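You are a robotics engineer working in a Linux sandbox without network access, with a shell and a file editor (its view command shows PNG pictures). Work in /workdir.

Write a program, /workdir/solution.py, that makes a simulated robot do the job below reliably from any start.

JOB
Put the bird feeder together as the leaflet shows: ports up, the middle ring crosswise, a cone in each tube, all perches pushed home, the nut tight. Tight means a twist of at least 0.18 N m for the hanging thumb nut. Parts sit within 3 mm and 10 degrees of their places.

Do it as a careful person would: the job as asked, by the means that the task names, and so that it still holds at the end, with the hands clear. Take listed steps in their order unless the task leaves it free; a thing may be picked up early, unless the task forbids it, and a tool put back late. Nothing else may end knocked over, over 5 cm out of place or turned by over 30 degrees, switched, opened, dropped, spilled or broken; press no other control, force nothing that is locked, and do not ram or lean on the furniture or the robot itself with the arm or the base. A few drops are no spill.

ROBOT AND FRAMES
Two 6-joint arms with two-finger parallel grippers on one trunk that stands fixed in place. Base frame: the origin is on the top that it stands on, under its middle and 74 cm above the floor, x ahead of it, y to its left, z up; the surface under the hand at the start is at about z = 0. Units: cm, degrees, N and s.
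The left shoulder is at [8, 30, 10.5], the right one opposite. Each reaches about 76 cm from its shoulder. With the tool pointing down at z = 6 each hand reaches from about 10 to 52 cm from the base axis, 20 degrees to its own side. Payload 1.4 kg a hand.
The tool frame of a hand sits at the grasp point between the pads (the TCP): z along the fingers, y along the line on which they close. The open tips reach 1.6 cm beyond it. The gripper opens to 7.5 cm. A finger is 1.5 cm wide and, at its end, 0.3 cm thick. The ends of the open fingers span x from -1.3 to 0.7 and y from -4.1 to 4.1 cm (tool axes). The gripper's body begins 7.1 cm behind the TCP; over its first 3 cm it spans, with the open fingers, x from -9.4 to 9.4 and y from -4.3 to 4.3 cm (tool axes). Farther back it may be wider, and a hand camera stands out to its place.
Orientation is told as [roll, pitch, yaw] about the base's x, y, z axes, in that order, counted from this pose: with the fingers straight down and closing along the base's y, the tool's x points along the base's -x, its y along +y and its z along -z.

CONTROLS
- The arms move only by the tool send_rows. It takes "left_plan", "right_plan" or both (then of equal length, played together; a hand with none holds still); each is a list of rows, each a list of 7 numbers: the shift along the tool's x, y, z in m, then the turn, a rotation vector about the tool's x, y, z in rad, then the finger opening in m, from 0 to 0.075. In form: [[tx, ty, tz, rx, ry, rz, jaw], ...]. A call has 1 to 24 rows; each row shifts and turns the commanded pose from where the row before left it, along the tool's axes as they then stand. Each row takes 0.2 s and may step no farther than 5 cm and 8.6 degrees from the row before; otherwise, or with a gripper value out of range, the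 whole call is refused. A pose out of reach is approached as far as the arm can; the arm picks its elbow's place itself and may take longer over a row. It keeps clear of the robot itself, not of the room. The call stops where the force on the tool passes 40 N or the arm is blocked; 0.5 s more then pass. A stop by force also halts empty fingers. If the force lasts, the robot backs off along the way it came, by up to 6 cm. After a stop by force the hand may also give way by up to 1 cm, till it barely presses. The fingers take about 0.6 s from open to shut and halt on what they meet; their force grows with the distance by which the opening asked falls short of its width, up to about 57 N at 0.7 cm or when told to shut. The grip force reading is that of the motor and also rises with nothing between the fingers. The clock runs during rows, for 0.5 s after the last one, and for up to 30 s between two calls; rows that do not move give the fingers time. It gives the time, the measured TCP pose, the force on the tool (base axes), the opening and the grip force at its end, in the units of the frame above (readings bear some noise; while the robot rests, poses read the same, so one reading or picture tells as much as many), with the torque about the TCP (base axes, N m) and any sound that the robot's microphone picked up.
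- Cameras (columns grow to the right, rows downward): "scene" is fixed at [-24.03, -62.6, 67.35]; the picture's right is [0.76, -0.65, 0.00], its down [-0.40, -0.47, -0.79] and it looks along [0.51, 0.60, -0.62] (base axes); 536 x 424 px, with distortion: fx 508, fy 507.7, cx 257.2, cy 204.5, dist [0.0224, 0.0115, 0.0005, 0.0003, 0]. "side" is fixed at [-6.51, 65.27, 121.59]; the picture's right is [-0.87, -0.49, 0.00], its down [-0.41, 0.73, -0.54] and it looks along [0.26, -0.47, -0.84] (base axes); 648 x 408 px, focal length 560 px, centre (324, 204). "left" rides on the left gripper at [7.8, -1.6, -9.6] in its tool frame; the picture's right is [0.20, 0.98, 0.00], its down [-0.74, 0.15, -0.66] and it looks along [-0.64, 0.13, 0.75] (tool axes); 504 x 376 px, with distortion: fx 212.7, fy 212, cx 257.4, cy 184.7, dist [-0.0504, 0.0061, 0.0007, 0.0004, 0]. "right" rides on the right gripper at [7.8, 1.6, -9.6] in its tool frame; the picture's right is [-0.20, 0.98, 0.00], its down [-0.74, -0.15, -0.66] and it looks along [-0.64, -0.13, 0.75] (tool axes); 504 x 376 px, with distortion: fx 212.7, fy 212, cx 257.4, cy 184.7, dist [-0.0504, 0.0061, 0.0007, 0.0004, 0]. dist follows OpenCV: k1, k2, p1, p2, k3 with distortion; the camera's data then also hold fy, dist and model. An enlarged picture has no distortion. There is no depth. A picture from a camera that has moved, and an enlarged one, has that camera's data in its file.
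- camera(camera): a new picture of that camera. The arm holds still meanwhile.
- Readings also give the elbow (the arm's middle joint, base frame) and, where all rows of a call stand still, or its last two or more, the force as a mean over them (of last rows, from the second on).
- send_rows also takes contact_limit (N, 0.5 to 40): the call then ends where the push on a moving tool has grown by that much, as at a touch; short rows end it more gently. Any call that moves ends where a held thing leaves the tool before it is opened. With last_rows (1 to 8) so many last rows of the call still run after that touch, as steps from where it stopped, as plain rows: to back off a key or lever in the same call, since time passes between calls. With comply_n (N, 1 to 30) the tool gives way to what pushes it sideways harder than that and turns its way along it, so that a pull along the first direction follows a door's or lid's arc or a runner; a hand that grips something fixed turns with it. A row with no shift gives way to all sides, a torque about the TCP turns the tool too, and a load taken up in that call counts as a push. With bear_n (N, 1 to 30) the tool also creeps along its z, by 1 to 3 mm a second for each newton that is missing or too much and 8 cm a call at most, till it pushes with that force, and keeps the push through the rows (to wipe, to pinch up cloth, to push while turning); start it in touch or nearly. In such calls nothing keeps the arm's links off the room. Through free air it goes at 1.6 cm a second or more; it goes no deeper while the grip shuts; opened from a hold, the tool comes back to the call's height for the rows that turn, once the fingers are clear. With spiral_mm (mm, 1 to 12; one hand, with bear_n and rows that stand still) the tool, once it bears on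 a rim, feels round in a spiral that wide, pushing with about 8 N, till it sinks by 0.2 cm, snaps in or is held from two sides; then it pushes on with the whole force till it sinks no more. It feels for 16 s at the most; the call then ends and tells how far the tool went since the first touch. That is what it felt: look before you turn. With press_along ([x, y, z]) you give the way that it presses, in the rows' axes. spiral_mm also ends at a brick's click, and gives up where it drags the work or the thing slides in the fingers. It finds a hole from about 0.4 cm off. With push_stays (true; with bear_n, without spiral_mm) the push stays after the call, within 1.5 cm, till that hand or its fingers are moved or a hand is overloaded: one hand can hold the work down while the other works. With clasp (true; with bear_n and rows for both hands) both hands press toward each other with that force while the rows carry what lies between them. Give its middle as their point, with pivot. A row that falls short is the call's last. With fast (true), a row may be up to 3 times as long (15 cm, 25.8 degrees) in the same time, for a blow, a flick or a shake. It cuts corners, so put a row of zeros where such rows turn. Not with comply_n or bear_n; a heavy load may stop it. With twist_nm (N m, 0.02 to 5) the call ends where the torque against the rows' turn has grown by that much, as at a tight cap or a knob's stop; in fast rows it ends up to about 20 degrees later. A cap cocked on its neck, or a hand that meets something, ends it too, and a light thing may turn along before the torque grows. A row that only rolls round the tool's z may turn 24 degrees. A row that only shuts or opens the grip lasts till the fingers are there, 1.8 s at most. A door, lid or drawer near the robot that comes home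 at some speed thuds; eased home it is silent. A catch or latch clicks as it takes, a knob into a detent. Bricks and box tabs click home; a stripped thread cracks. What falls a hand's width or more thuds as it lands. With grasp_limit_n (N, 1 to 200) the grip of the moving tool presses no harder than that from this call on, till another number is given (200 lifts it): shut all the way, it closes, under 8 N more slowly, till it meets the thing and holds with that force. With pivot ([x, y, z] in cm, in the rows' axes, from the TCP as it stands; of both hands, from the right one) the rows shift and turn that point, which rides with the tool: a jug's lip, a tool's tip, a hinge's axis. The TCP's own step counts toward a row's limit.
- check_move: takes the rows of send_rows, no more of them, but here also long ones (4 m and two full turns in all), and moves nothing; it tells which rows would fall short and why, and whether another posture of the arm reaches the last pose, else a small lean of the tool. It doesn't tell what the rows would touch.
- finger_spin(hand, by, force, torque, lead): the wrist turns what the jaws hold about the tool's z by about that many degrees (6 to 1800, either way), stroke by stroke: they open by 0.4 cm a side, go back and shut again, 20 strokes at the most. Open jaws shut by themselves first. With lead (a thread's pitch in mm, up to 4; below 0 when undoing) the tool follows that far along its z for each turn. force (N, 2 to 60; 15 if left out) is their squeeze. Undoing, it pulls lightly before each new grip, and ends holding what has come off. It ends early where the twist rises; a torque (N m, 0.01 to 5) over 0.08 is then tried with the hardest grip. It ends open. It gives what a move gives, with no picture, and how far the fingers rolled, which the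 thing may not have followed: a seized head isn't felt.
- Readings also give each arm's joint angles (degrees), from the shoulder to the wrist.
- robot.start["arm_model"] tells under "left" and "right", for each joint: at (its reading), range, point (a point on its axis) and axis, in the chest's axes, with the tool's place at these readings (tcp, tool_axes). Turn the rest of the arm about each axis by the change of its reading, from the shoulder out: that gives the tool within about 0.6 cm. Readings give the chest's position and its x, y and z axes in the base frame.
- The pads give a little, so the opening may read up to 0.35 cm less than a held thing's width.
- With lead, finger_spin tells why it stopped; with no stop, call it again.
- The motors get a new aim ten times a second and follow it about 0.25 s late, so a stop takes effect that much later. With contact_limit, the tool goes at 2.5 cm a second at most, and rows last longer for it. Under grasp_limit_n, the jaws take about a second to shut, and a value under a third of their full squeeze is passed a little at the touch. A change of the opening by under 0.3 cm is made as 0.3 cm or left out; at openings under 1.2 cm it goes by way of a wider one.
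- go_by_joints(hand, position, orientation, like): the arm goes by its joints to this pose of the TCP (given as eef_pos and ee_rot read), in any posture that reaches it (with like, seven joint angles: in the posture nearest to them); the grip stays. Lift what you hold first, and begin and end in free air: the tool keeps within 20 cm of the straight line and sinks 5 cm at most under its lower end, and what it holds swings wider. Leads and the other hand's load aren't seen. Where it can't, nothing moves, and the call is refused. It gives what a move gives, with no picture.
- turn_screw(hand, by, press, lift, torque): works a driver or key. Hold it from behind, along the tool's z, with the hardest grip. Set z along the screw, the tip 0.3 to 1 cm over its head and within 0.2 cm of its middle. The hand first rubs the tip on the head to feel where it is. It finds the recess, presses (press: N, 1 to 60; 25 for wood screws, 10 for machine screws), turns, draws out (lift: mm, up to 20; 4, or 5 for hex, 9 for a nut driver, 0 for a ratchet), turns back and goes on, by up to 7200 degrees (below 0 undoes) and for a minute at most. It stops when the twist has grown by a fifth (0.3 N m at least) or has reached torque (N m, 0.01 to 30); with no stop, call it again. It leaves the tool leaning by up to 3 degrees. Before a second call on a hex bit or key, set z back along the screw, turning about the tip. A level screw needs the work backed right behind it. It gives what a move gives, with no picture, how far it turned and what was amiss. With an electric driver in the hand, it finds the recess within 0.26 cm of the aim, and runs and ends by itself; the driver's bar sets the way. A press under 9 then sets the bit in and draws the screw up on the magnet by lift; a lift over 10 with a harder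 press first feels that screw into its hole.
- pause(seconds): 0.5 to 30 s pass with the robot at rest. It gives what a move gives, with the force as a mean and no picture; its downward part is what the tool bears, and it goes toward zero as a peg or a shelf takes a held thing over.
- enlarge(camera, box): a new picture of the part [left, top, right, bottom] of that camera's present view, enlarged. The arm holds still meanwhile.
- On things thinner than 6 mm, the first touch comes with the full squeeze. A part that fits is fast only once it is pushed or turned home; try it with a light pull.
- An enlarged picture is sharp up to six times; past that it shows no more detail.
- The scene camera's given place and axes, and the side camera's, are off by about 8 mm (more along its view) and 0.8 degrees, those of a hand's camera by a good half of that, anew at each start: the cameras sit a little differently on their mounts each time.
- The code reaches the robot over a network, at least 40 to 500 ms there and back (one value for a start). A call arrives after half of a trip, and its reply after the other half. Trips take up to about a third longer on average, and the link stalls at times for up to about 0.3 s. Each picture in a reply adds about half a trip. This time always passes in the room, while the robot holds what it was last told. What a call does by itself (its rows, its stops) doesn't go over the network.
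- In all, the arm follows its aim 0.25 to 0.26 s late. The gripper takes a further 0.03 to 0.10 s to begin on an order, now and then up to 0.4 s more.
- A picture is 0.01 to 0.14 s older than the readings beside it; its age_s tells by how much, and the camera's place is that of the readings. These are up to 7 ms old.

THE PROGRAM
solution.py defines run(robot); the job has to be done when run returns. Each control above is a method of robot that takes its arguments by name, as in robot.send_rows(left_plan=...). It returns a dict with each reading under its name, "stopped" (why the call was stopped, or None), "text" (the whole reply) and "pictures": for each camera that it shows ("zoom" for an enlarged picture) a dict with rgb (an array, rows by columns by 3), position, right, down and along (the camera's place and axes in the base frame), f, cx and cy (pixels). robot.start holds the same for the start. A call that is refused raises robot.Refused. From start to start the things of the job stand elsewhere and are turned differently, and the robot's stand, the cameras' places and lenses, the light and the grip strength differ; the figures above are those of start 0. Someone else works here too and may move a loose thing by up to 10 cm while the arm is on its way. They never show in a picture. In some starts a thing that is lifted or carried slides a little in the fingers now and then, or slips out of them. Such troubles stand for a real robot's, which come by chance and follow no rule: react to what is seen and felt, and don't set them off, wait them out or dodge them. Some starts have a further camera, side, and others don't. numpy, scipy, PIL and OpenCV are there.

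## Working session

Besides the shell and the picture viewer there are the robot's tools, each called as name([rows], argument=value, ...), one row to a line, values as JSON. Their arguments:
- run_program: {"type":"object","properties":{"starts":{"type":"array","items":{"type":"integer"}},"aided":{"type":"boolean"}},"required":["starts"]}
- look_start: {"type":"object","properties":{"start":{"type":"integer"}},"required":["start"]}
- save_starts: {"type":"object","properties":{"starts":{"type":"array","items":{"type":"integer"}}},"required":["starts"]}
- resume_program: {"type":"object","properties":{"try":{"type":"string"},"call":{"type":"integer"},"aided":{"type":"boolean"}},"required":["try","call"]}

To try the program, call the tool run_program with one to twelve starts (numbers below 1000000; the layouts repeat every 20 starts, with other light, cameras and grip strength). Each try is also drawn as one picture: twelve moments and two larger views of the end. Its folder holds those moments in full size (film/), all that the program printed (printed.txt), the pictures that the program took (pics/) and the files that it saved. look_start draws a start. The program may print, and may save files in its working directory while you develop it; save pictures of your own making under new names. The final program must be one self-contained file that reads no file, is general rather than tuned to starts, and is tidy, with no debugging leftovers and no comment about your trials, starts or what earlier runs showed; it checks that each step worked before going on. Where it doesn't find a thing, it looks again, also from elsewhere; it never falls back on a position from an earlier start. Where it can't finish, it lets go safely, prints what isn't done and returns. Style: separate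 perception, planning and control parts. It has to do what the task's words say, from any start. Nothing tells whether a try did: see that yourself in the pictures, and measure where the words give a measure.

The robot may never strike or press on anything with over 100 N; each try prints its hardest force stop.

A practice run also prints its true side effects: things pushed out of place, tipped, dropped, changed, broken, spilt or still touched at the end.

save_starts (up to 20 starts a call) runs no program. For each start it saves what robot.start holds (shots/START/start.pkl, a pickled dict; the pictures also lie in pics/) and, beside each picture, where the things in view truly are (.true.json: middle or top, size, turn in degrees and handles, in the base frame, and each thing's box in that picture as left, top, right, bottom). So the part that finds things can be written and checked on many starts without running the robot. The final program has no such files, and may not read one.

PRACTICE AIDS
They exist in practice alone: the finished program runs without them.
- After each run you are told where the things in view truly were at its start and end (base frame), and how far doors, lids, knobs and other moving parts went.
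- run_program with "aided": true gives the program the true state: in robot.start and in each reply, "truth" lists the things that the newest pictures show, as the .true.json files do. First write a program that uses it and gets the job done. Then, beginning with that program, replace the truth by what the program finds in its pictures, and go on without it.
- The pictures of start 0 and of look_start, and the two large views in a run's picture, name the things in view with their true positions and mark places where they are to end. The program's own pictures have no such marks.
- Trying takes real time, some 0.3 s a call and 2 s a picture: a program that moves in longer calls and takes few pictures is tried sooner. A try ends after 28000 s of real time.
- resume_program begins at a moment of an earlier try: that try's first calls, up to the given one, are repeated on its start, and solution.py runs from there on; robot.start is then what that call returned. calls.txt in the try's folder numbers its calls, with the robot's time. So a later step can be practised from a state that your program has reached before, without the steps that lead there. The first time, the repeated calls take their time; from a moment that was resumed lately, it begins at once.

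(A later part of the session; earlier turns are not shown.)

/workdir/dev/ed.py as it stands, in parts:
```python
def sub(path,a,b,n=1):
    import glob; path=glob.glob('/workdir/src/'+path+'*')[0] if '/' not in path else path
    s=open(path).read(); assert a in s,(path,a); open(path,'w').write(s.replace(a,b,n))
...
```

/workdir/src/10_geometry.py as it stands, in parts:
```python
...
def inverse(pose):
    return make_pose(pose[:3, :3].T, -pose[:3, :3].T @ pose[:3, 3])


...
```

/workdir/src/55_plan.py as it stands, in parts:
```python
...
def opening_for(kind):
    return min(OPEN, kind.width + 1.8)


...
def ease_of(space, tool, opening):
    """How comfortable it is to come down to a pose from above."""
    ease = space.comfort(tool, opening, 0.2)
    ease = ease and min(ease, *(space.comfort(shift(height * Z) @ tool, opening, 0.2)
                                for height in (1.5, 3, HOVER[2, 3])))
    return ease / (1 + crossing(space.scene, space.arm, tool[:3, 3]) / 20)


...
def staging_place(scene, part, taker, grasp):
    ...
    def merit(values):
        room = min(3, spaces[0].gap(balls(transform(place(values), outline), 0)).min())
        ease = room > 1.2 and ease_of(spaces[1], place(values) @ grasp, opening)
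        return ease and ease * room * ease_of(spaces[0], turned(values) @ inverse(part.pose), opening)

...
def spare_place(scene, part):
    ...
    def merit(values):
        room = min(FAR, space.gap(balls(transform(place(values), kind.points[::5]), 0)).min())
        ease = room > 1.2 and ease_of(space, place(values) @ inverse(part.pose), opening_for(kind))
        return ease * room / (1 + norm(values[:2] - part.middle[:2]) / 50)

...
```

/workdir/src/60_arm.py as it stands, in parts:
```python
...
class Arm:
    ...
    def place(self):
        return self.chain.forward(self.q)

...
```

```bash
cd /workdir; cat src/70_work.py src/80_job.py
```

```text
# ======================================================================================
# Control: looking round and handling things
# ======================================================================================

class Bench:
    """The two arms, what they know of the room, and the ways in which they keep that up to date."""

    def __init__(self, robot):
        self.robot = robot
        self.arms = left, right = Arm(robot, "left"), Arm(robot, "right")
        left.partner, right.partner = right, left
        self.fixed = {name: View(picture) for name, picture in robot.start["pictures"].items()
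                      if name in ("scene", "side")}
        self.scene = None
        self.leaflet = None             # points on the leaflet's board
        self.lost = list(KIT)           # the kinds of the loose parts whose places aren't known
        DEV.arms = self.arms  # DEV

    def make_way(self, arm, postures):
        """Takes the other arm aside if it is near any of these postures."""
        other = arm.partner
        if any(q is None for q in postures):
            raise Trouble(f"no fitting posture for the {arm.name} arm")
        body = Body(other, other.q, other.opening).all
        if min(gap_between(Body(arm, q, OPEN).all, body) for q in postures) < 2.5:
            self.go(other, sidestep(Space(other, self.scene, partner=[arm.q, *postures])), polite=False)

    def go(self, arm, q, polite=True):
        """Takes the arm to a posture through free air, with an eye on the base where it passes near."""
        if q is None:
            raise Trouble(f"no fitting posture for the {arm.name} arm")
        if polite:
            self.make_way(arm, [q])
        space = Space(arm, self.scene)
        way = space.route(arm.q_goal, q, 2.5) or space.route(arm.q_goal, q, 1.2)
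        if way is None:
            raise Trouble(f"no free way for the {arm.name} arm")
        rod = balls(transform(self.scene.base.place, np.linspace(0 * Z, ROD_TOP * Z, 8)), 0)
        for goal in way:
            start = arm.q_goal
            for end in np.linspace(start, goal, int(travel(start, goal) / 22) + 2)[1:]:
                hands = np.concatenate([Body(arm, mid, OPEN).hand for mid in np.linspace(arm.q_goal, end, 3)])
                if gap_between(hands, rod) < 10 and travel(start, goal) > 1:
                    self.check_base()
                arm.sweep([end], rest=0)
        arm.trim()

    def check_base(self):
        """Makes sure that the base still stands where it did, if any camera can see it."""
        base = self.scene.base
        points = base.points[::40]
        bodies = {arm: Body(arm, arm.q, arm.width).all for arm in self.arms}
        options = []
        for camera, view in [*self.fixed.items(), *((arm, arm.prospect(arm.place, arm.width)) for arm in self.arms)]:
            spheres = np.concatenate([body for arm, body in bodies.items() if arm is not camera]
                                     + [balls(part.points[::4], 0.6) for part in self.scene.parts if part.carrier])
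            seen = unhidden(points, view, view.blinds) & ~screened(points, view.eye, spheres)
            options.append((seen.mean() + 0.15 * (camera in self.arms), camera))
        share, camera = max(options, key=lambda option: option[0])
        if share > 0.5:
            around = np.concatenate([points + offset for offset in lattice(X, Y, 8, 8)])
            pose = base_shift(base, camera.look() if camera in self.arms else self.look_from(camera, around))
            if pose is not None:
                base.pose = pose
                raise Trouble("the base has been moved")
        else: DEV.notes.append(("shift", DEV.calls, "none", 0, 0, np.zeros(3)))  # DEV

    def look_from(self, name, points):
        """An enlarged picture of a fixed camera."""
        reply = self.robot.enlarge(camera=name, box=self.fixed[name].frame(points))
        view = View(reply["pictures"]["zoom"])
        DEV.view(None, view, reply)  # DEV
        return view

    def look_round(self, postures):
        """Views from those of each arm's postures that it can get to."""
        views = []
        for arm, wanted in postures.items():
            for q in tour(arm.q, wanted) + [arm.home]:
                space = Space(arm, self.scene)
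                way = space.route(arm.q_goal, q, 3.5) if space.clearance(q) > 1 else None
                if way:
                    arm.sweep(way, 28, 2)
                    views.append(arm.look())
        return views

    def table_points(self, arm):
        """Points of the table on this arm's side of the base."""
        points = TABLE[::12, ::12].reshape(-1, 3) + Z
        aside = (points[:, 1] - self.scene.base.place[1, 3]) * np.sign(arm.foot[1])
        return points[(aside > -8) & (aside < 52) & (points[:, 0] > 12) & (points[:, 0] < 52)
                      & (norm(points - arm.foot, axis=1) < 56)]

    def survey(self):
        """Looks all over the table, calibrates the arms by it, and finds what stands there."""
        views = [arm.look() for arm in self.arms]
        for arm, view in zip(self.arms, views):
            arm.lens.free = view.free
        dish = spot_dish([*self.fixed.values(), *views])
        scene = self.scene = Scene(self.arms, Part(BASE, shift(dish)))
        front = max(arm.place[0, 3] for arm in self.arms) + 13
        scene.fixtures = np.r_[(front, 0, 15) + lattice(Y, Z / 4, 70, 2),
                               (35, 0, 3.5) + lattice(X / 3, Y, 70, 2),
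                               dish + Shape(lathe([(7, 0), (7, ROD_TOP), (0, ROD_TOP)])).sample(600)]
        rod = dish + np.outer((10, 18, 25), Z)
        spaces = [Space(arm, scene) for arm in self.arms]
        views += self.look_round({space.arm: survey_postures(space, self.table_points(space.arm), 12)
                                  + survey_postures(space, rod, 3, (40, 65)) for space in spaces})
        pairs = match_views(views)
        for arm, calibration in zip(self.arms, calibrate_arms(self.arms, views, pairs)):
            arm.adopt(*calibration)
        self.reframe(np.eye(4), views)
        leaning = find_base(views, 2).pose
        scene.base.pose = shift(leaning[:3, 3] * (1, 1, 0))
        self.reframe(scene.base.pose @ turn(Z, heading(leaning[:3, 0])) @ inverse(leaning), views)
        self.leaflet = find_leaflet(triangulate(views, pairs))
        self.take_stock(views)

    def reframe(self, change, views):
        for arm in self.arms:
            arm.chain.move(change)
            for view in views:
                if view.hand == arm.name:
                    arm.locate(view)

    def take_stock(self, views):
        """Finds the trays and all loose parts anew."""
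        scene = self.scene
        self.lost += [part.kind for part in scene.parts[1:]]
        scene.parts, scene.trays = [scene.base], find_trays(views)
        for kind in dict.fromkeys([FULL_RING, HALF_RING] + KIT):
            for guess in seek(kind, views, scene, self.lost.count(kind)) if kind in self.lost else ():
                scene.parts.append(Part(kind, guess.pose))
                self.lost.remove(kind)
        change = table_tilt(scene)
        self.reframe(change, views)
        for part in scene.parts:
            part.pose = scene.rested(part.kind, change @ part.pose)
        scene.fixtures = np.r_[self.leaflet, scene.tray_points()]
        print("   lost", [kind.name for kind in self.lost])  # DEV

    def search(self):
        """Looks all over the table again."""
        for arm in self.arms:
            self.go(arm, arm.home)
        self.take_stock(self.look_round({arm: survey_postures(Space(arm, self.scene), self.table_points(arm), 12)
                                         for arm in self.arms}))

    def square_up(self):
        """Finds the base's place, and how its square rod is turned, from several sides."""
        base, whole, tops = self.scene.base, [], []
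        for arm, aside in itertools.product(self.arms, (-20, 15)):
            marks = transform(base.place, np.outer((0, 12, ROD_TOP), Z))
            wanted = direction(heading(arm.foot - marks[0]) + aside)
            q = lookout(Space(arm, self.scene), marks, (24, 32),
                        lambda eye: 1 - angle_between((eye - marks[0]) * (1, 1, 0), wanted) / 60)
            if q is not None:
                self.go(arm, q)
                self.check_base()
                whole.append(arm.look(base.surroundings(2)))
                tops.append(arm.look(transform(base.place, np.outer((14, 26), Z))))
        if len(whole) < 2:
            raise Trouble("the base can't be seen from two sides")
        angles = range(-84, 91, 6) if base.kind is not BASE else ()
        _, pose = best_match(base.kind.shape, spins(base, angles), whole, lattice(X, Y, 3, 0.2), 0.12, 0.05)
        guess = Guess(base.kind.shape, pose, doubt([0.5, 0.5, 0.1], [0.3, 0.3, 3]))
        fit([guess], whole, 0.2)
        if guess.support < BASE.proof:
            raise Trouble("the base isn't where it was")
        rods = [Guess(BASE.shape, guess.pose @ turn(Z, yaw), doubt(0.1, [0.3, 0.3, 8]))
                for yaw in range(-45, 45, 15) if base.kind is BASE]
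        for rod in rods:
            fit([rod], tops, 0.12)
        print("   yaw", guess.pose[:3, 3], round(guess.support, 2), [(round(heading(g.pose[:3, 0])), round(float(g.support), 2)) for g in rods])  # DEV
        best = max(rods, key=lambda rod: rod.support, default=guess)
        base.pose = shift(guess.pose[:3, 3] * (1, 1, 0)) @ turn(Z, heading(best.pose[:3, 0]))

    def lose(self, part):
        self.scene.parts.remove(part)
        self.lost.append(part.kind)

    def see_lying(self, arm, part):
        """Corrects the place of a part that lies before the arm's camera."""
        guess = find_lying(part, arm.look(part.surroundings(1.8)))
        if guess.support < part.kind.proof:
            self.lose(part)
            raise Trouble(f"the {part.kind.name} isn't where it was")
        part.place = guess.pose

    def see_held(self, part):
        """Corrects the place of a part in the fingers."""
        guess = find_held(part, part.carrier.look(part.surroundings(0.8)))
        if guess.support < part.kind.proof or not part.carrier.grips(part):
            raise Trouble(f"the {part.kind.name} doesn't sit in the fingers")
        part.place = guess.pose

    def grasp(self, arm, part):
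        arm.set_jaw(0, grasp_limit_n=part.kind.squeeze)
        if not arm.grips(part):
            print("   width", arm.width)  # DEV
            arm.set_jaw(opening_for(part.kind))
            self.lose(part)
            raise Trouble(f"the fingers missed the {part.kind.name}")
        part.pose, part.carrier = inverse(arm.place) @ part.place, arm
        part.pose = shift(-transform(part.pose, part.kind.middle)[1] * Y) @ part.pose

    def take(self, arm, part, tool):
        """Picks a part up with the hand in that pose."""
        grasp = inverse(part.place) @ tool
        arm.jaw = OPEN
        self.make_way(arm, [arm.chain.reach(HOVER @ tool), arm.chain.reach(tool)])
        self.go(arm, arm.chain.reach(HOVER @ tool))
        self.see_lying(arm, part)
        tool = part.place @ grasp
        arm.jaw = opening_for(part.kind)
        arm.line(HOVER @ tool, rest=1)
        with arm.backing_out():
            arm.settle(tool, 0.12)
            self.grasp(arm, part)
            arm.line(HOVER @ tool, rest=1)
        self.see_held(part)

    def fetch(self, parts, arms):
        """Takes the handiest of these parts from above."""
        options = []
        for part, arm in itertools.product(parts, arms):
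            space = Space(arm, self.scene, without=[part], partner=[])
            options += [(ease_of(space, tool, opening_for(part.kind)) * liking, arm, part, tool)
                        for liking, tool in top_grasps(part)]
        ease, arm, part, tool = max(options, key=lambda option: option[0])
        if not ease:
            raise Trouble(f"no way to grasp the {part.kind.name}")
        self.take(arm, part, tool)
        return part

    def let_go(self, part, way_out):
        """Opens the fingers and takes the hand off by that shift."""
        arm = part.carrier
        part.pose, part.carrier = part.place, None
        arm.set_jaw(opening_for(part.kind))
        arm.line(way_out @ arm.goal)
        arm.jaw = OPEN

    def put(self, part, place):
        """Sets a held part down."""
        arm, tool = part.carrier, place @ inverse(part.pose)
        self.make_way(arm, [arm.chain.reach(HOVER @ tool), arm.chain.reach(tool)])
        self.go(arm, arm.chain.reach(HOVER @ tool))
        self.see_held(part)
        arm.line(place @ inverse(part.pose), 5)
        self.let_go(part, HOVER)
        part.pose = place


# ======================================================================================
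# The job
# ======================================================================================

ATTEMPTS = 4
FLEX = 0.055                            # cm for each N by which two arms bend beyond their readings


class Assembly(Bench):
    """Builds the feeder in the order of the leaflet."""

    def loose(self, *kinds):
        """The loose parts of the first of these kinds of which there are any."""
        for _ in range(3):
            for kind in kinds:
                parts = [part for part in self.scene.parts if part.kind is kind]
                if parts:
                    return parts
            self.search()
        raise Trouble(f"no {kinds[0].name} to be found")

    def sight_socket(self, perch, ring, mouth, loose):
        """The socket's mouth as the perch's arm has to reckon it, and the perch's tip from there."""
        own = perch.carrier.look(np.r_[perch.points, [ring.middle]])
        other = ring.carrier.look(np.r_[perch.points, ring.surroundings(0)])
        seen_perch, seen_ring = relate(perch, ring, own, other, loose)
        if seen_perch.support < 0.7 * PERCH.proof or seen_ring.support < RING.proof:
            raise Trouble("a perch and its ring aren't to be seen together")
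        if loose:
            perch.place = seen_perch.pose
        e = inverse(seen_ring.pose @ mouth) @ seen_perch.pose; print("   rel", e[:3, 3], np.degrees(e[:2, 2]))  # DEV
        return seen_ring.pose @ mouth, (inverse(seen_ring.pose @ mouth) @ seen_perch.pose)[:3, 3]

    def press(self, perch, socket, stages):
        """Presses the perch into the socket with one (force, depth) after the other."""
        pusher, holder = perch.carrier, perch.carrier.partner
        for force, depth in stages:
            tool = socket @ shift(-(depth + FLEX * force) * Z) @ inverse(perch.pose)
            pusher.exert(-force * socket[:3, 2], socket[:3, 3])
            holder.exert(force * socket[:3, 2], socket[:3, 3])
            play({pusher: pusher.path_through([tool]), holder: [holder.q_goal]}, 1)

    def start_perch(self, perch, ring, mouth):
        """Gets the perch's tip into the socket, whose pose it returns."""
        pusher, socket = perch.carrier, ring.place @ mouth
        for attempt in range(10):
            pusher.settle(socket @ shift((0.8 if attempt else 1.3) * Z) @ inverse(perch.pose))
            socket, tip = self.sight_socket(perch, ring, mouth, True)
            if norm(tip[:2]) < 0.3:
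                pusher.settle(socket @ shift(0.3 * Z) @ inverse(perch.pose), 0.1)
                self.press(perch, socket, [(0, 0.3), (4, 0.5)])
                _, tip = self.sight_socket(perch, ring, mouth, False)
                if norm(tip[:2]) < 0.18 and tip[2] < -0.16:
                    return socket
                self.press(perch, socket, [(0, 0)])
        raise Trouble("a perch didn't find its socket")

    def measure_perch(self, ring, side):
        """How deep the perch is in its socket, as the free hand sees it; None if it isn't there."""
        arm, socket = ring.carrier.partner, ring.place @ socket_pose(side, 0)
        marks = transform(socket, np.outer((0.5, 3, 5.5), Z))
        blinds = [(ring.kind.shape, ring.place), *hand_shapes(ring.carrier.place, ring.carrier.width)]
        self.go(arm, lookout(Space(arm, self.scene), marks, (19, 27),
                             lambda eye: 1 - abs(unit(eye - marks[1]) @ socket[:3, 2]), blinds), polite=False)
        return perch_depth(ring, side, arm.look(np.r_[ring.surroundings(0.5), [transform(socket, 7 * Z)]]))

    def fit_perch(self, ring):
        """Fetches a perch with the other hand and pushes it home in a held ring."""
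        holder, pusher = ring.carrier, ring.carrier.partner
        side = 180 if ring.kind is RING else 0
        perch = self.fetch([part for part in self.scene.parts if part.kind is PERCH], [pusher])
        if perch.pose[0, 2] > 0:
            perch.pose = perch.pose @ shift(PERCH_LENGTH * Z) @ turn(X, 180)
        holder.set_jaw(0, grasp_limit_n=200)
        place, mouth = meeting(self.scene, ring, perch, side)
        self.go(holder, holder.chain.reach(place @ inverse(ring.pose)))
        self.see_held(ring)
        self.go(pusher, pusher.chain.reach(ring.place @ mouth @ shift(3 * Z) @ inverse(perch.pose)), polite=False)
        with pusher.backing_out():
            socket = self.start_perch(perch, ring, mouth)
            most = 24
            self.press(perch, socket, [(0.35 * most, 0.7), (0.6 * most, 1.1), (0.8 * most, 1.4), (most, 1.5),
                                       (0.5 * most, 1.5), (0, 1.5)])
        self.let_go(perch, shift(-3 * pusher.place[:3, 2]))
        self.measure_perch(ring, side)
        self.scene.parts.remove(perch)
        ring.kind = RINGS[RINGS.index(ring.kind) + 1]

    def ready_ring(self):
        """A ring with both its perches."""
        if self.loose(*RINGS[::-1])[0].kind is not FULL_RING:
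            self.loose(PERCH)
            ring = self.fetch(self.loose(*RINGS[::-1]), self.arms)
            while ring.kind is not FULL_RING:
                self.fit_perch(ring)

    def take_for_rod(self, kind, seat):
        """Gets such a part into a hand in a way that suits the rod; returns it and its yaw there."""
        for _ in range(3):
            parts = self.loose(kind)
            ways = threading_ways(self.scene, kind, self.scene.base.place @ seat)
            print("   ways", len(ways), round(ways[0][0], 2), ways[0][1].name, round(ways[0][3]))  # DEV
            if parts[0].carrier is None:
                if choice := handiest(self.scene, parts, ways):
                    arm, part, part.pose, grasp, yaw = choice
                    self.take(arm, part, part.pose @ grasp)
                    return part, yaw
                parts = [self.fetch(parts, self.arms)]
            places = (staging_place(self.scene, parts[0], arm, grasp) for _, arm, grasp, _ in ways[::8])
            self.put(parts[0], next(place for place in places if place is not None))
        raise Trouble(f"no way to take the {kind.name} to the rod")

    def see_base(self, arm):
        base = self.scene.base
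        guess = find_lying(base, arm.look(base.surroundings(1.5)))
        if guess.support < BASE.proof:
            raise Trouble("the base isn't where it was")
        turned = base.pose if base.kind is BASE else guess.pose
        base.pose = shift(guess.pose[:3, 3] * (1, 1, 0)) @ turn(Z, heading(turned[:3, 0]))

    def take_places(self, part, height, yaw):
        """Brings the part over the rod, and the other hand where it sees the rod from the side."""
        arm, foot = part.carrier, self.scene.base.place[:3, 3]
        tools = [holding(part, foot + z * Z, yaw) for z in np.linspace(ROD_TOP + 2.5, height, 5)]
        postures = [arm.chain.reach(tool) for tool in tools]
        self.make_way(arm, postures)
        self.go(arm, postures[0])

        def liking(eye):
            return (abs(unit((eye - foot) * (1, 1, 0)) @ tools[0][:3, 1]) ** 2 - abs(eye[2] - ROD_TOP + 4) / 40
                    - max(0, 20 - norm((eye - foot)[:2])) / 10)

        marks = foot + np.outer((0, height, ROD_TOP + 3), Z)
        self.go(arm.partner, lookout(Space(arm.partner, self.scene, partner=postures), marks, (20, 32), liking), False)
        self.see_base(arm.partner)
        self.see_held(part)

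    def sight_rod(self, part, height):
        """The base's foot, by the rod at that height, as the arm that holds the part has to reckon it."""
        arm, base = part.carrier, self.scene.base
        points = np.r_[part.surroundings(0.3), transform(base.place, np.outer((height, max(height - 5, 0)), Z))]
        seen_part, seen_base = relate(part, base, arm.look(points), arm.partner.look(points))
        if seen_part.support < 0.7 * part.kind.proof or seen_base.support < BASE.proof:
            raise Trouble(f"the {part.kind.name} and the rod aren't to be seen together")
        part.place = seen_part.pose
        foot = transform(seen_base.pose, height * Z) - height * Z
        print("   rel", part.place[:3, 3] - foot, np.degrees(part.place[:2, 2]))  # DEV
        return foot

    def thread(self, part, yaw):
        """Gets the held part onto the rod's tip. Returns the base's foot as its arm reckons it."""
        arm, foot, entry = part.carrier, self.scene.base.place[:3, 3], ROD_TOP - part.kind.bore
        for attempt in range(8):
            arm.settle(holding(part, foot + (ROD_TOP + (0.5 if attempt else 1.2)) * Z, yaw))
            foot = self.sight_rod(part, ROD_TOP)
            if attempt and norm((part.place[:3, 3] - foot)[:2]) < 0.3:
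                arm.settle(holding(part, foot + (entry + 0.25) * Z, yaw), 0.1)
                if part.kind is NUT:
                    return foot
                arm.line(holding(part, foot + (entry - 0.8) * Z, yaw), 2)
                offset = part.place[:3, 3] - self.sight_rod(part, ROD_TOP)
                if norm(offset[:2]) < 0.6 and offset[2] < entry - 0.3:
                    return foot
        raise Trouble(f"the {part.kind.name} didn't go over the rod")

    def lower(self, part, foot, height, yaw):
        """Brings a threaded part down to its seat at that height."""
        arm = part.carrier
        arm.line(holding(part, foot + max(ROD_TOP - 6, height + 1.2) * Z, yaw), 3, contact_limit=15)
        arm.line(holding(part, foot + (height + 1.3) * Z, yaw), 6)
        foot = self.sight_rod(part, height)
        arm.line(holding(part, foot + (height + 0.8) * Z, yaw), 3)
        arm.line(holding(part, foot + height * Z, yaw), 2)
        if part.kind in (TUBE, FULL_RING):
            play({arm: arm.path_through(holding(part, foot + (height - 0.2) * Z + radius * direction(angle), yaw)
                                        for radius, angle in zip([0.25] * 9 + [0], range(0, 450, 45)))})
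        self.let_go(part, shift(-6 * arm.place[:3, 2]))

    def mount(self, kind, height, angle):
        base, seat = self.scene.base, shift(height * Z) @ turn(Z, angle)
        if kind is FULL_RING:
            self.ready_ring()
        part, yaw = self.take_for_rod(kind, seat)
        arm = part.carrier
        self.take_places(part, height, yaw)
        with arm.backing_out():
            foot = self.thread(part, yaw)
        if kind is NUT:
            self.nut, self.foot, self.yaw = part, foot, yaw
            return
        self.lower(part, foot, height, yaw)
        self.see_base(arm.partner)
        part.pose = base.place @ seat
        guess = find_threaded(part, base, [hand.look(np.r_[part.surroundings(2.5), [part.middle - 8 * Z]]) for hand in self.arms])
        self.scene.parts.remove(part)
        base.kind = base.kind.joined(kind, seat, period=180)
        print("   TRUE", [(t["name"][-5:], t["centre"], t["yaw"], t["tilt"]) for t in sorted(DEV.truth or [], key=lambda t: -t["centre"][2] - 99 * ("base" in t["name"])) if norm(t["centre"][:2] - foot[:2]) < 3][:3])  # DEV

    def recover(self):
        """Frees both hands and finds the base again."""
        for arm in self.arms:
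            part = self.scene.held_by(arm)
            if part and arm.width < 0.3:
                self.lose(part)
                arm.jaw = OPEN
            elif part:
                self.put(part, spare_place(self.scene, part))
        self.square_up()

    def persist(self, step, *arguments):
        """Does a step, and after trouble sorts things out and does it again."""
        for attempts_left in range(ATTEMPTS, 0, -1):
            try:
                if attempts_left < ATTEMPTS:
                    self.recover()
                return step(*arguments)
            except Trouble as trouble:
                print("!!", DEV.calls, trouble)  # DEV
                if attempts_left == 1:
                    raise
```

```bash
cd /workdir/dev; cat build.sh res.sh devlog.py main.py ed.py offline.py t25.py state.py
```

```text
#!/bin/bash
# build.sh [experiment.py]: development build with logging
cd /workdir; cat src/*.py dev/devlog.py $@ > solution.py; python3 -m py_compile solution.py; date
#!/bin/bash
# res.sh RUN CALL [exp]
cd /workdir; dev/build.sh ${3:-dev/main.py}; python3 dev/state.py $1 $2

import pickle as _pk, time as _time, io as _io, base64 as _b64, zlib as _zl, traceback as _tb
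class _Dev:
    def __init__(s): s.views=[]; s.moves=[]; s.tag=''; s.truth=None; s.calls=0; s.t0=_time.time(); s.reply=None; s.fits=[]; s.notes=[]; s.checks={}; s.arms=[]
    def view(s,arm,view,reply):
        s.calls+=1; view.h=arm.name if arm else 'fixed'; view.tag=s.tag; view.call=s.calls; view.truth=s.truth=reply.get('truth')
        view.hands=[(a.place,a.width) for a in ((arm,arm.partner) if arm else ())]
        view.index=len(s.views); s.views.append({k:(cv2.imencode('.png',v)[1] if k=='rgb' else v) for k,v in view.__dict__.items() if k not in('blinds','edges','grain','hsv','free') and not k.startswith('_')})
    def move(s,arm,plan,options,reply):
        s.calls+=1; s.truth=reply.get('truth'); s.reply=reply
        s.moves.append(dict(call=s.calls,h=arm.name,tag=s.tag,opt=options,aim=arm.aim,told=arm.told,q=arm.q,q_goal=arm.q_goal,pose=arm.place,goal=arm.goal,d={k:v for k,v in reply.items() if k!='pictures'}))
        extra=[l for l in reply['text'].split('\n') if not l.startswith(('left_','right_','chest','time_s','left joints allow','right joints allow','stops so far'))]
        if extra: print('   [%d]'%s.calls,arm.name,' | '.join(extra)[:200])
    def fit(s,guesses,views,marks):
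        rec=dict(tag=s.tag,call=s.calls,poses=[g.pose for g in guesses],support=[g.support for g in guesses],views=[])
        for j,v in enumerate(views):
            px=[];su=[]
            for i,g in enumerate(guesses):
                m=marks[i*len(views)+j]
                if len(m)>2:
                    _,p,n,ga=project_marks(g.shape,g.pose,m,v); px.append(p); su.append(nearest_edges(v,p,n,np.hypot(.02*norm(ga,axis=1),.9))[1])
            rec['views'].append((getattr(v,'index',None),v.pose,np.concatenate(px).astype(np.float32) if px else np.zeros((0,2)),np.concatenate(su).astype(np.float16) if px else np.zeros(0)))
        s.fits.append(rec)
    def true(s,word):
        return [t for t in s.truth or [] if word in t['name']]
    def check(s,job,label):
        G=globals(); names={id(v):k for k,v in G.items() if isinstance(v,(Kind,Shape)) or (isinstance(v,type) and v.__module__==Kind.__module__)}
        class P(_pk.Pickler):
            def persistent_id(p,o): return 'robot' if o is job.robot else names.get(id(o))
        for v in [a.lens for a in job.arms]+list(job.fixed.values()): v.rgb=v.rgb*0; v.__dict__.pop('hsv',0)
        f=_io.BytesIO(); P(f).dump(job); s.checks[s.calls]=(label,_b64.b64encode(_zl.compress(f.getvalue())).decode()); s.tag=label
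        print('== call',s.calls,label,'t=%.0f'%(s.reply['time_s'] if s.reply else 0),'real',round(_time.time()-s.t0))
    def restore(s,robot):
        G=globals()
        if 'STATE' not in G: return None
        class U(_pk.Unpickler):
            def persistent_load(u,k): return robot if k=='robot' else G[k]
        job=U(_io.BytesIO(_zl.decompress(_b64.b64decode(STATE[1])))).load(); s.arms=job.arms; s.calls=STATE[0]
        return job
    def save(s,job=None):
        arms=[dict(name=a.name,offsets=a.offsets,camera=a.camera,mount=a.mount,chain=a.chain.__dict__,motors=a.motors.__dict__) for a in s.arms]
        _pk.dump(dict(views=s.views,moves=s.moves,arms=arms,fits=s.fits,notes=s.notes,checks=s.checks),open('log.pkl','wb')); print('real',round(_time.time()-s.t0),'cpu',round(_time.process_time()),'calls',s.calls,'pics',len(s.views))
DEV=_Dev()
_print=print; _lines=[]
def print(*a,**k):
    f=_io.StringIO(); _print(*a,file=f); _lines.append(f.getvalue())
    if __name__=='sol': _print(*a)
    else: open('dev.txt','a').write(f.getvalue())
np.set_printoptions(precision=2,suppress=True,linewidth=200)
def run(robot):
    try: main(robot)
    except Exception: print(_tb.format_exc())
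    DEV.save(); _print(''.join([l for l in _lines if l.startswith('==')][-1:]+[l[:110].strip()+'\n' for l in _lines if l.startswith('!!')][-4:]),''.join(_lines)[-160:])
def main(robot):
    b=DEV.restore(robot)
    if b is None: b=Assembly(robot); b.step=0
    steps=[b.survey,lambda:b.persist(b.square_up)]+[lambda s=s:b.persist(b.mount,*s) for s in LEAFLET]
    while b.step<len(steps):
        steps[b.step](); b.step+=1; DEV.check(b,'step%d'%b.step)
def sub(path,a,b,n=1):
    import glob; path=glob.glob('/workdir/src/'+path+'*')[0] if '/' not in path else path
    s=open(path).read(); assert a in s,(path,a); open(path,'w').write(s.replace(a,b,n))
def between(path,a,b,new):
    import glob; path=glob.glob('/workdir/src/'+path+'*')[0] if '/' not in path else path
    s=open(path).read(); i=s.index(a); j=s.index(b,i) if b else len(s); open(path,'w').write(s[:i]+new+s[j:])
import glob,pickle,sys,time
def load(upto='99'):
    g={'__name__':'sol'}
    import types
    m=types.ModuleType('sol'); sys.modules['sol']=m
    for f in sorted(glob.glob('/workdir/src/*.py')):
        if f.split('/')[-1][:2]<=upto: exec(compile(open(f).read(),f,'exec'),m.__dict__)
    exec(compile(open('/workdir/dev/devlog.py').read(),'devlog','exec'),m.__dict__)
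    return {k:v for k,v in m.__dict__.items() if not k.startswith('__')}
globals().update(load())
np.set_printoptions(precision=2,suppress=True,linewidth=200)
class Obj: pass
def load_run(run):
    if '/' not in run: run=sorted(glob.glob(f'/workdir/runs/{run}*'))[0]
    L=pickle.load(open(run+'/log.pkl','rb')); V=[]
    for d in L['views']:
        v=View.__new__(View); v.__dict__.update(d); v.blinds=[]; v._ridges={}; V.append(v)
        if v.rgb.ndim<3: v.rgb=cv2.imdecode(v.rgb,1)
        for p,w in d.get('hands',[]): v.blinds+=hand_shapes(p,w)
    L['views']=V; A={}
    for d in L['arms']:
        a=Obj(); a.__dict__.update(d)
        for k in('chain','motors'): c=Chain.__new__(Chain); c.__dict__.update(d[k]); setattr(a,k,c)
        A[a.name]=a
    L['arms']=A
    return L
def sheet(ims,cols,out='/workdir/dev/m.png',labels=None,flip=True):
    h=max(i.shape[0] for i in ims); w=max(i.shape[1] for i in ims); W=np.zeros((h*((len(ims)+cols-1)//cols),w*cols,3),np.uint8)
    for k,i in enumerate(ims):
        W[h*(k//cols):h*(k//cols)+i.shape[0],w*(k%cols):w*(k%cols)+i.shape[1]]=i[::-1,::-1] if flip else i
        if labels: cv2.putText(W,str(labels[k]),(w*(k%cols)+3,h*(k//cols)+13),0,.45,(255,0,0),1,cv2.LINE_AA)
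    cv2.imwrite(out,W[...,::-1])

def overlay(view,px,su,scale=1,crop=None):
    im=view.rgb; o=np.zeros(2)
    if crop and len(px):
        c=(px.min(0)+px.max(0))/2; half=max((px.max(0)-px.min(0)).max()/2*1.15,20); o=c-half; scale=crop/(2*half)
        im=cv2.warpAffine(im,np.array([[scale,0,-o[0]*scale],[0,scale,-o[1]*scale]]),(crop,crop),flags=cv2.INTER_CUBIC)
    else: im=cv2.warpAffine(im,np.array([[scale,0,0],[0,scale,0.]]),(int(im.shape[1]*scale),int(im.shape[0]*scale)),flags=cv2.INTER_LINEAR)
    for p,s in zip((px-o)*scale,su): cv2.circle(im,tuple(int(x) for x in p*16),12,(255,255,255) if s>.4 else (255,0,0),-1,cv2.LINE_AA,4)
    return im
def fit_images(rec,V,**k): return [overlay(V[i],px,su,**k) for i,_,px,su in rec['views']]
def rectify(v,T,a,b,ra,rb,o=np.zeros(3),s=50):
    A,B=np.meshgrid(np.arange(ra[0],ra[1],1/s),np.arange(rb[0],rb[1],1/s))
    im=read_pixels(v.rgb,v.project(transform(T,o+A[...,None]*a+B[...,None]*b))); im=np.uint8(255*(im/255.)**.6)
    for k in range(int(np.ceil(ra[0])),int(ra[1])+1):
        for m in range(int(np.ceil(rb[0])),int(rb[1])+1): cv2.circle(im,(int((k-ra[0])*s),int((m-rb[0])*s)),1,(255,0,0) if k and m else (0,255,0),-1)
        cv2.putText(im,str(k),(int((k-ra[0])*s),10),0,.35,(255,0,0),1)
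    for m in range(int(np.ceil(rb[0])),int(rb[1])+1): cv2.putText(im,str(m),(0,int((m-rb[0])*s)),0,.35,(255,0,0),1)
    return im
def load_check(run,call):
    import io,zlib,base64
    L=pickle.load(open(glob.glob(f'/workdir/runs/{run}*')[0]+'/log.pkl','rb')); G=sys.modules['sol'].__dict__
    class U(pickle.Unpickler):
        def persistent_load(u,k): return None if k=='robot' else G[k]
    return U(io.BytesIO(zlib.decompress(base64.b64decode(L['checks'][call][1])))).load()
from offline import *
st=pickle.load(open('/workdir/shots/0/start.pkl','rb'))
R=Obj(); R.start=st
b=Assembly(R); l,r=b.arms
sc=b.scene=Scene(b.arms,Part(BASE,shift((31,-3,0))))
sc.trays=[np.array([[20,12],[48,12],[48,44],[20,44.]]),np.array([[15,-47],[43,-47],[43,-15],[15,-15.]])]
ring=Part(RING,inverse(grasp_at(.5*Z,0,0)),l); l.width=5.7; l.jaw=0
rest=shift((25,-30,.4))@PERCH.rests[0]; perch=Part(PERCH,rest); sc.parts+=[ring,perch]
perch.pose=inverse(top_grasps(perch)[1][1])@rest; perch.carrier=r; r.width=.8; r.jaw=0
for side in (0,180):
    t=time.time(); meeting(sc,ring,perch,side); print(time.time()-t)
ring.kind=FULL_RING
for kind,h,a in LEAFLET:
    t=time.time(); w=threading_ways(sc,kind,shift((31,-3,h))@turn(Z,a)); print(kind.name,len(w),[(round(float(x[0]),2),x[1].name,x[3]) for x in w[:2]],round(time.time()-t,1))
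sc.parts.remove(perch); r.jaw=OPEN

w=threading_ways(sc,FULL_RING,shift((31,-3,2)))
t=time.time(); p=staging_place(sc,ring,w[0][1],w[0][2]); print(time.time()-t)
t=time.time(); spare_place(sc,ring); print(time.time()-t)
ring.pose,ring.carrier=p,None; t=time.time(); handiest(sc,[ring],w); print(time.time()-t)
sc.base.pose=shift((26,-3,0))
for goal in ((22,14,10),(19,17.5,6)):
  for k in range(3):
    q=r.chain.reach(hand_pose(goal,75,56)); t=time.time(); way=Space(r,sc).route(r.q,q,2.5); print(time.time()-t,way and [r.chain.forward(x)[:3,3].round() for x in way])
b.look_from=lambda n,p:b.fixed[n]; sc.base.pose=shift((31,-3,0)); t=time.time()
print(base_shift(sc.base,b.fixed['side']),base_shift(Part(BASE,shift((26,0,0))),b.fixed['side']),DEV.notes,time.time()-t); b.check_base()
"state.py RUN CALL: appends that checkpoint to solution.py"
import sys,pickle,glob
L=pickle.load(open(glob.glob(f'/workdir/runs/{sys.argv[1]}*')[0]+'/log.pkl','rb')); c=int(sys.argv[2])
open('/workdir/solution.py','a').write(f'\nSTATE=({c},"{L["checks"][c][1]}")\n'); print(L['checks'][c][0],len(L['checks'][c][1]))
```

```bash
cd /workdir/dev; python3 - <<'E'
from ed import *
sub('55','''        ease = room > 1.2 and ease_of(spaces[1], place(values) @ grasp, opening)
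''','''        ease = ease_of(spaces[1], place(values) @ grasp, opening) if room > 1.2 else 0
''')
sub('55','''        ease = room > 1.2 and ease_of(space, place(values) @ inverse(part.pose), opening_for(kind))
''','''        ease = ease_of(space, place(values) @ inverse(part.pose), opening_for(kind)) if room > 1.2 else 0
''')
E
python3 t25.py
```

```text
   climb meeting [0.92 0.69 0.66 0.7 ] [ 46.  -3.   8. -34.  38. -48.  -1.]
3.3719420433044434
   climb meeting [0.66 0.38 0.23 0.75] [  29.   15.    8.  -71.   37. -104.   -5.]
3.3188564777374268
ring 21 [(0.88, 'right', np.float64(0.0)), (0.88, 'right', np.float64(0.0))] 0.2
cone 37 [(1.0, 'right', 48), (1.0, 'left', -54)] 0.2
tube 38 [(1.0, 'right', 48), (1.0, 'left', -54)] 0.2
ring 24 [(0.91, 'left', np.float64(-90.0)), (0.91, 'left', np.float64(-90.0))] 0.2
cone 37 [(1.0, 'right', 48), (1.0, 'left', -54)] 0.2
tube 38 [(1.0, 'right', 48), (1.0, 'left', -54)] 0.2
ring 21 [(0.88, 'right', np.float64(0.0)), (0.88, 'right', np.float64(0.0))] 0.2
cone 37 [(1.0, 'right', 48), (1.0, 'left', -54)] 0.2
tube 38 [(1.0, 'right', 48), (1.0, 'left', -54)] 0.2
roof 83 [(1.0, 'right', 48), (1.0, 'right', 48)] 0.5
washer 57 [(1.0, 'right', 48), (1.0, 'left', -54)] 0.3
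nut 55 [(1.0, 'right', 48), (1.0, 'left', -54)] 0.3
   climb staging_place [1.32 1.32 1.23 1.22] [48. 12. 35.  2.]
9.980262041091919
   climb spare_place [3.12 3.11 3.12 3.09] [ 40.  30. 273.]
3.8519535064697266
   handiest left 0.62 0
0.06124234199523926
3.338700294494629 [array([40.,  5., 28.]), array([27., 15., 16.]), array([22., 14., 10.])]
4.332131385803223 [array([33., 14., 24.]), array([22., 14., 10.])]
2.501788377761841 [array([33., 16., 19.]), array([22., 14., 10.])]
3.33927583694458 [array([42.,  2., 16.]), array([33., 14., 22.]), array([19., 17.,  6.])]
3.236053228378296 [array([35., 14., 18.]), array([19., 17.,  6.])]
5.438533306121826 [array([37.,  1., 29.]), array([19., 17.,  6.])]
None [[ 1.   0.   0.  31.1]
 [ 0.   1.   0.  -3. ]
 [ 0.   0.   1.   0. ]
 [ 0.   0.   0.   1. ]] [('shift', 0, None, np.float64(0.5055125178727523), np.float64(0.49400994018326616), array([ 0.3, -0.3,  0. ])), ('shift', 0, None, np.float64(0.15471348467941598), np.float64(0.4640419736691071), array([ 5.1, -3. ,  0. ]))] 0.24697446823120117
```

```bash
cd /workdir; dev/build.sh dev/main.py
```

```text
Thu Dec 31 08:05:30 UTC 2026
```

run_program(starts=[0,2,3,5], aided=true)

```text
start 0: the program ran to its end; ended at 593 s after 412 calls; force stops 0; side effects: bf perch5 is still touched; picture: runs/019_start0/film.png
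truly, at the start (base frame, cm): bird feeder base middle [31.0, -3.0, 12.4], turned -90.0 degrees; port ring middle [44.1, 35.0, 1.9], turned -90.0 degrees; yellow seed cone middle [44.1, 17.4, 1.7], turned -90.0 degrees; clear seed tube middle [44.1, 24.8, 2.3], turned -90.0 degrees; wooden perch middle [30.4, -27.3, 2.0], turned -90.0 degrees; wooden perch middle [30.4, -39.7, 2.0], turned -90.0 degrees; port ring middle [34.1, 35.0, 1.9], turned -90.0 degrees; yellow seed cone middle [34.1, 17.4, 1.7], turned -90.0 degrees; clear seed tube middle [34.1, 24.8, 2.3], turned -90.0 degrees; wooden perch middle [25.4, -27.3, 2.0], turned -90.0 degrees; wooden perch middle [25.4, -39.7, 2.0], turned -90.0 degrees; port ring middle [24.1, 35.0, 1.9], turned -90.0 degrees; yellow seed cone middle [24.1, 17.4, 1.7], turned -90.0 degrees; clear seed tube middle [24.1, 24.8, 2.3], turned -90.0 degrees; wooden perch middle [20.4, -27.3, 2.0], turned -90.0 degrees; wooden perch middle [20.4, -39.7, 2.0], turned -90.0 degrees
truly, at the end (base frame, cm): bird feeder base middle [31.6, -3.4, 12.4], turned -90.0 degrees; port ring middle [44.1, 35.0, 1.9], turned -90.0 degrees; yellow seed cone middle [44.1, 17.4, 1.7], turned -90.0 degrees; clear seed tube middle [44.1, 24.8, 2.3], turned -90.0 degrees; wooden perch middle [29.8, -27.3, 2.0], turned -90.0 degrees; wooden perch middle [37.6, -3.2, 2.9], turned 1.0 degrees; port ring middle [42.3, 6.4, 1.5], turned -5.0 degrees; yellow seed cone middle [34.1, 17.4, 1.7], turned -90.0 degrees; clear seed tube middle [34.1, 24.8, 2.3], turned -90.0 degrees; wooden perch middle [24.8, -27.3, 2.0], turned -89.0 degrees; wooden perch middle [25.5, -3.4, 2.9], turned -179.0 degrees; port ring middle [31.6, -3.3, 3.5], turned 1.0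 degrees; yellow seed cone middle [31.6, -3.3, 5.7], turned -164.0 degrees; clear seed tube middle [31.6, -3.4, 6.6], turned -170.0 degrees; wooden perch middle [19.8, -27.3, 2.0], turned -89.0 degrees; wooden perch middle [19.8, -39.8, 6.6], turned -90.0 degrees
== call 371 step5 t=527 real 982
!! 399 no fitting posture for the right arm
!! 412 no room to set the perch down
!! 412 no room to set the perch down
!! 412 no room to set the perch down
 n spare_place
    raise Trouble(f"no room to set the {kind.name} down")
<run_path>.Trouble: no room to set the perch down

real 1110 cpu 191 calls 412 pics 163

start 2: the program ran to its end; ended at 1028 s after 728 calls; force stops 0; side effects: none; picture: runs/019_start2/film.png
truly, at the start (base frame, cm): bird feeder base middle [26.0, -8.0, 12.4], turned -90.0 degrees; port ring middle [38.4, 31.2, 1.9], turned -88.0 degrees; yellow seed cone middle [38.9, 13.6, 1.7], turned -88.0 degrees; clear seed tube middle [38.7, 21.0, 2.3], turned -88.0 degrees; wooden perch middle [26.6, -32.3, 2.0], turned -90.0 degrees; wooden perch middle [26.6, -44.7, 2.0], turned -90.0 degrees; port ring middle [28.4, 31.0, 1.9], turned -88.0 degrees; yellow seed cone middle [28.9, 13.4, 1.7], turned -88.0 degrees; clear seed tube middle [28.7, 20.8, 2.3], turned -88.0 degrees; wooden perch middle [21.6, -32.3, 2.0], turned -90.0 degrees; wooden perch middle [21.6, -44.7, 2.0], turned -90.0 degrees; port ring middle [18.4, 30.7, 1.9], turned -88.0 degrees; yellow seed cone middle [18.9, 13.1, 1.7], turned -88.0 degrees; clear seed tube middle [18.7, 20.5, 2.3], turned -88.0 degrees; wooden perch middle [16.6, -32.3, 2.0], turned -90.0 degrees; wooden perch middle [16.6, -44.7, 2.0], turned -90.0 degrees
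truly, at the end (base frame, cm): bird feeder base middle [27.6, -7.5, 12.4], turned -100.0 degrees; port ring middle [27.7, -7.5, 9.1], turned 79.0 degrees; yellow seed cone middle [27.6, -7.5, 5.7], turned 155.0 degrees; clear seed tube middle [27.6, -7.5, 6.3], turned -125.0 degrees; wooden perch middle [26.5, -13.5, 8.5], turned -102.0 degrees; wooden perch middle [28.8, -1.6, 8.5], turned 79.0 degrees; port ring middle [27.6, -7.5, 3.5], turned 169.0 degrees; yellow seed cone middle [27.7, -7.5, 11.3], turned -175.0 degrees; clear seed tube middle [27.7, -7.6, 12.2], turned -79.0 degrees; wooden perch middle [21.5, -32.3, 2.0], turned -90.0 degrees; wooden perch middle [33.5, -8.7, 3.0], turned -11.0 degrees; port ring middle [18.3, 30.6, 1.9], turned -88.0 degrees; yellow seed cone middle [18.9, 13.1, 1.7], turned -88.0 degrees; clear seed tube middle [18.7, 20.5, 2.3], turned -88.0 degrees; wooden perch middle [16.5, -32.3, 2.0], turned -90.0 degrees; wooden perch middle [21.7, -6.4, 2.9], turned 170.0 degrees
== call 650 step8 t=939 real 1776
!! 650 no way to grasp the ring
!! 675 no way to grasp the ring
!! 697 no way to grasp the ring
!! 728 no way to grasp the ring
 ne 1904, in fetch
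    raise Trouble(f"no way to grasp the {part.kind.name}")
<run_path>.Trouble: no way to grasp the ring

real 1910 cpu 282 calls 728 pics 309

start 3: the program ran to its end; ended at 1419 s after 980 calls; force stops 0; side effects: bf ring2 is still touched; picture: runs/019_start3/film.png
truly, at the start (base frame, cm): bird feeder base middle [26.0, -3.0, 12.4], turned -90.0 degrees; port ring middle [38.4, 35.8, 1.9], turned -88.0 degrees; yellow seed cone middle [38.9, 18.2, 1.7], turned -88.0 degrees; clear seed tube middle [38.7, 25.6, 2.3], turned -88.0 degrees; wooden perch middle [26.6, -27.3, 2.0], turned -90.0 degrees; wooden perch middle [26.6, -39.7, 2.0], turned -90.0 degrees; port ring middle [28.5, 35.5, 1.9], turned -88.0 degrees; yellow seed cone middle [28.9, 17.9, 1.7], turned -88.0 degrees; clear seed tube middle [28.7, 25.3, 2.3], turned -88.0 degrees; wooden perch middle [21.6, -27.3, 2.0], turned -90.0 degrees; wooden perch middle [21.6, -39.7, 2.0], turned -90.0 degrees; port ring middle [18.5, 35.2, 1.9], turned -88.0 degrees; yellow seed cone middle [18.9, 17.6, 1.7], turned -88.0 degrees; clear seed tube middle [18.7, 25.0, 2.3], turned -88.0 degrees; wooden perch middle [16.6, -27.3, 2.0], turned -90.0 degrees; wooden perch middle [16.6, -39.7, 2.0], turned -90.0 degrees
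truly, at the end (base frame, cm): bird feeder base middle [27.0, -2.4, 12.4], turned -101.0 degrees; port ring middle [27.1, -2.4, 9.1], turned -104.0 degrees; yellow seed cone middle [27.0, -2.4, 11.3], turned 170.0 degrees; clear seed tube middle [27.0, -2.4, 6.3], turned 132.0 degrees; wooden perch middle [46.4, -2.6, 5.4], turned -53.0 degrees; wooden perch middle [33.0, -3.4, 3.0], turned -10.0 degrees; port ring middle [27.0, -2.4, 3.5], turned -10.0 degrees; yellow seed cone middle [28.9, 17.9, 1.7], turned -88.0 degrees; clear seed tube middle [27.0, -2.4, 12.2], turned -178.0 degrees; wooden perch middle [28.5, 3.5, 8.6], turned -104.0 degrees; wooden perch middle [21.1, -1.3, 3.0], turned 170.0 degrees; port ring middle [42.7, 2.2, 6.0], turned -53.0 degrees; yellow seed cone middle [27.1, -2.4, 5.7], turned -159.0 degrees; clear seed tube middle [18.7, 25.0, 2.3], turned -88.0 degrees; wooden perch middle [16.3, -27.3, 2.0], turned -90.0 degrees; wooden perch middle [25.6, -8.3, 8.5], turned -103.0 degrees
== call 691 step8 t=1018 real 1900
!! 746 no way to grasp the perch
!! 807 the left arm was stopped: stopped in row 4 (left hand): the held thing left the tool; the commanded pos
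!! 917 no way to grasp the perch
!! 980 no way to grasp the perch
 e 1904, in fetch
    raise Trouble(f"no way to grasp the {part.kind.name}")
<run_path>.Trouble: no way to grasp the perch

real 2536 cpu 443 calls 980 pics 407

start 5: the program ran to its end; ended at 281 s after 129 calls; force stops 0; side effects: bf perch1 is still touched; picture: runs/019_start5/film.png
truly, at the start (base frame, cm): bird feeder base middle [26.0, -3.0, 12.4], turned -90.0 degrees; port ring middle [39.5, 34.7, 1.9], turned -90.0 degrees; yellow seed cone middle [39.5, 17.1, 1.7], turned -90.0 degrees; clear seed tube middle [39.5, 24.5, 2.3], turned -90.0 degrees; wooden perch middle [26.6, -27.3, 2.0], turned -90.0 degrees; wooden perch middle [26.6, -39.7, 2.0], turned -90.0 degrees; port ring middle [29.5, 34.7, 1.9], turned -90.0 degrees; yellow seed cone middle [29.5, 17.1, 1.7], turned -90.0 degrees; clear seed tube middle [29.5, 24.5, 2.3], turned -90.0 degrees; wooden perch middle [21.6, -27.3, 2.0], turned -90.0 degrees; wooden perch middle [21.6, -39.7, 2.0], turned -90.0 degrees; port ring middle [19.5, 34.7, 1.9], turned -90.0 degrees; yellow seed cone middle [19.5, 17.1, 1.7], turned -90.0 degrees; clear seed tube middle [19.5, 24.5, 2.3], turned -90.0 degrees; wooden perch middle [16.6, -27.3, 2.0], turned -90.0 degrees; wooden perch middle [16.6, -39.7, 2.0], turned -90.0 degrees
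truly, at the end (base frame, cm): bird feeder base middle [26.0, -3.0, 12.4], turned -90.0 degrees; port ring middle [39.5, 34.7, 1.9], turned -90.0 degrees; yellow seed cone middle [39.5, 17.1, 1.7], turned -90.0 degrees; clear seed tube middle [39.5, 24.5, 2.3], turned -90.0 degrees; wooden perch middle [26.5, -27.3, 2.0], turned -90.0 degrees; wooden perch middle [26.5, -39.7, 6.4], turned -90.0 degrees; port ring middle [42.6, 1.4, 1.5], turned 68.0 degrees; yellow seed cone middle [29.5, 17.1, 1.7], turned -90.0 degrees; clear seed tube middle [29.5, 24.5, 2.3], turned -90.0 degrees; wooden perch middle [21.5, -27.3, 2.0], turned -90.0 degrees; wooden perch middle [21.5, -39.7, 2.0], turned -90.0 degrees; port ring middle [19.5, 34.7, 1.9], turned -90.0 degrees; yellow seed cone middle [19.5, 17.1, 1.7], turned -90.0 degrees; clear seed tube middle [19.5, 24.5, 2.3], turned -90.0 degrees; wooden perch middle [16.5, -27.3, 2.0], turned -90.0 degrees; wooden perch middle [16.5, -39.7, 2.0], turned -90.0 degrees
== call 89 step2 t=194 real 278
!! 116 no fitting posture for the right arm
!! 129 no room to set the perch down
!! 129 no room to set the perch down
!! 129 no room to set the perch down
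 , in spare_place
    raise Trouble(f"no room to set the {kind.name} down")
<run_path>.Trouble: no room to set the perch down

real 446 cpu 95 calls 129 pics 53
```

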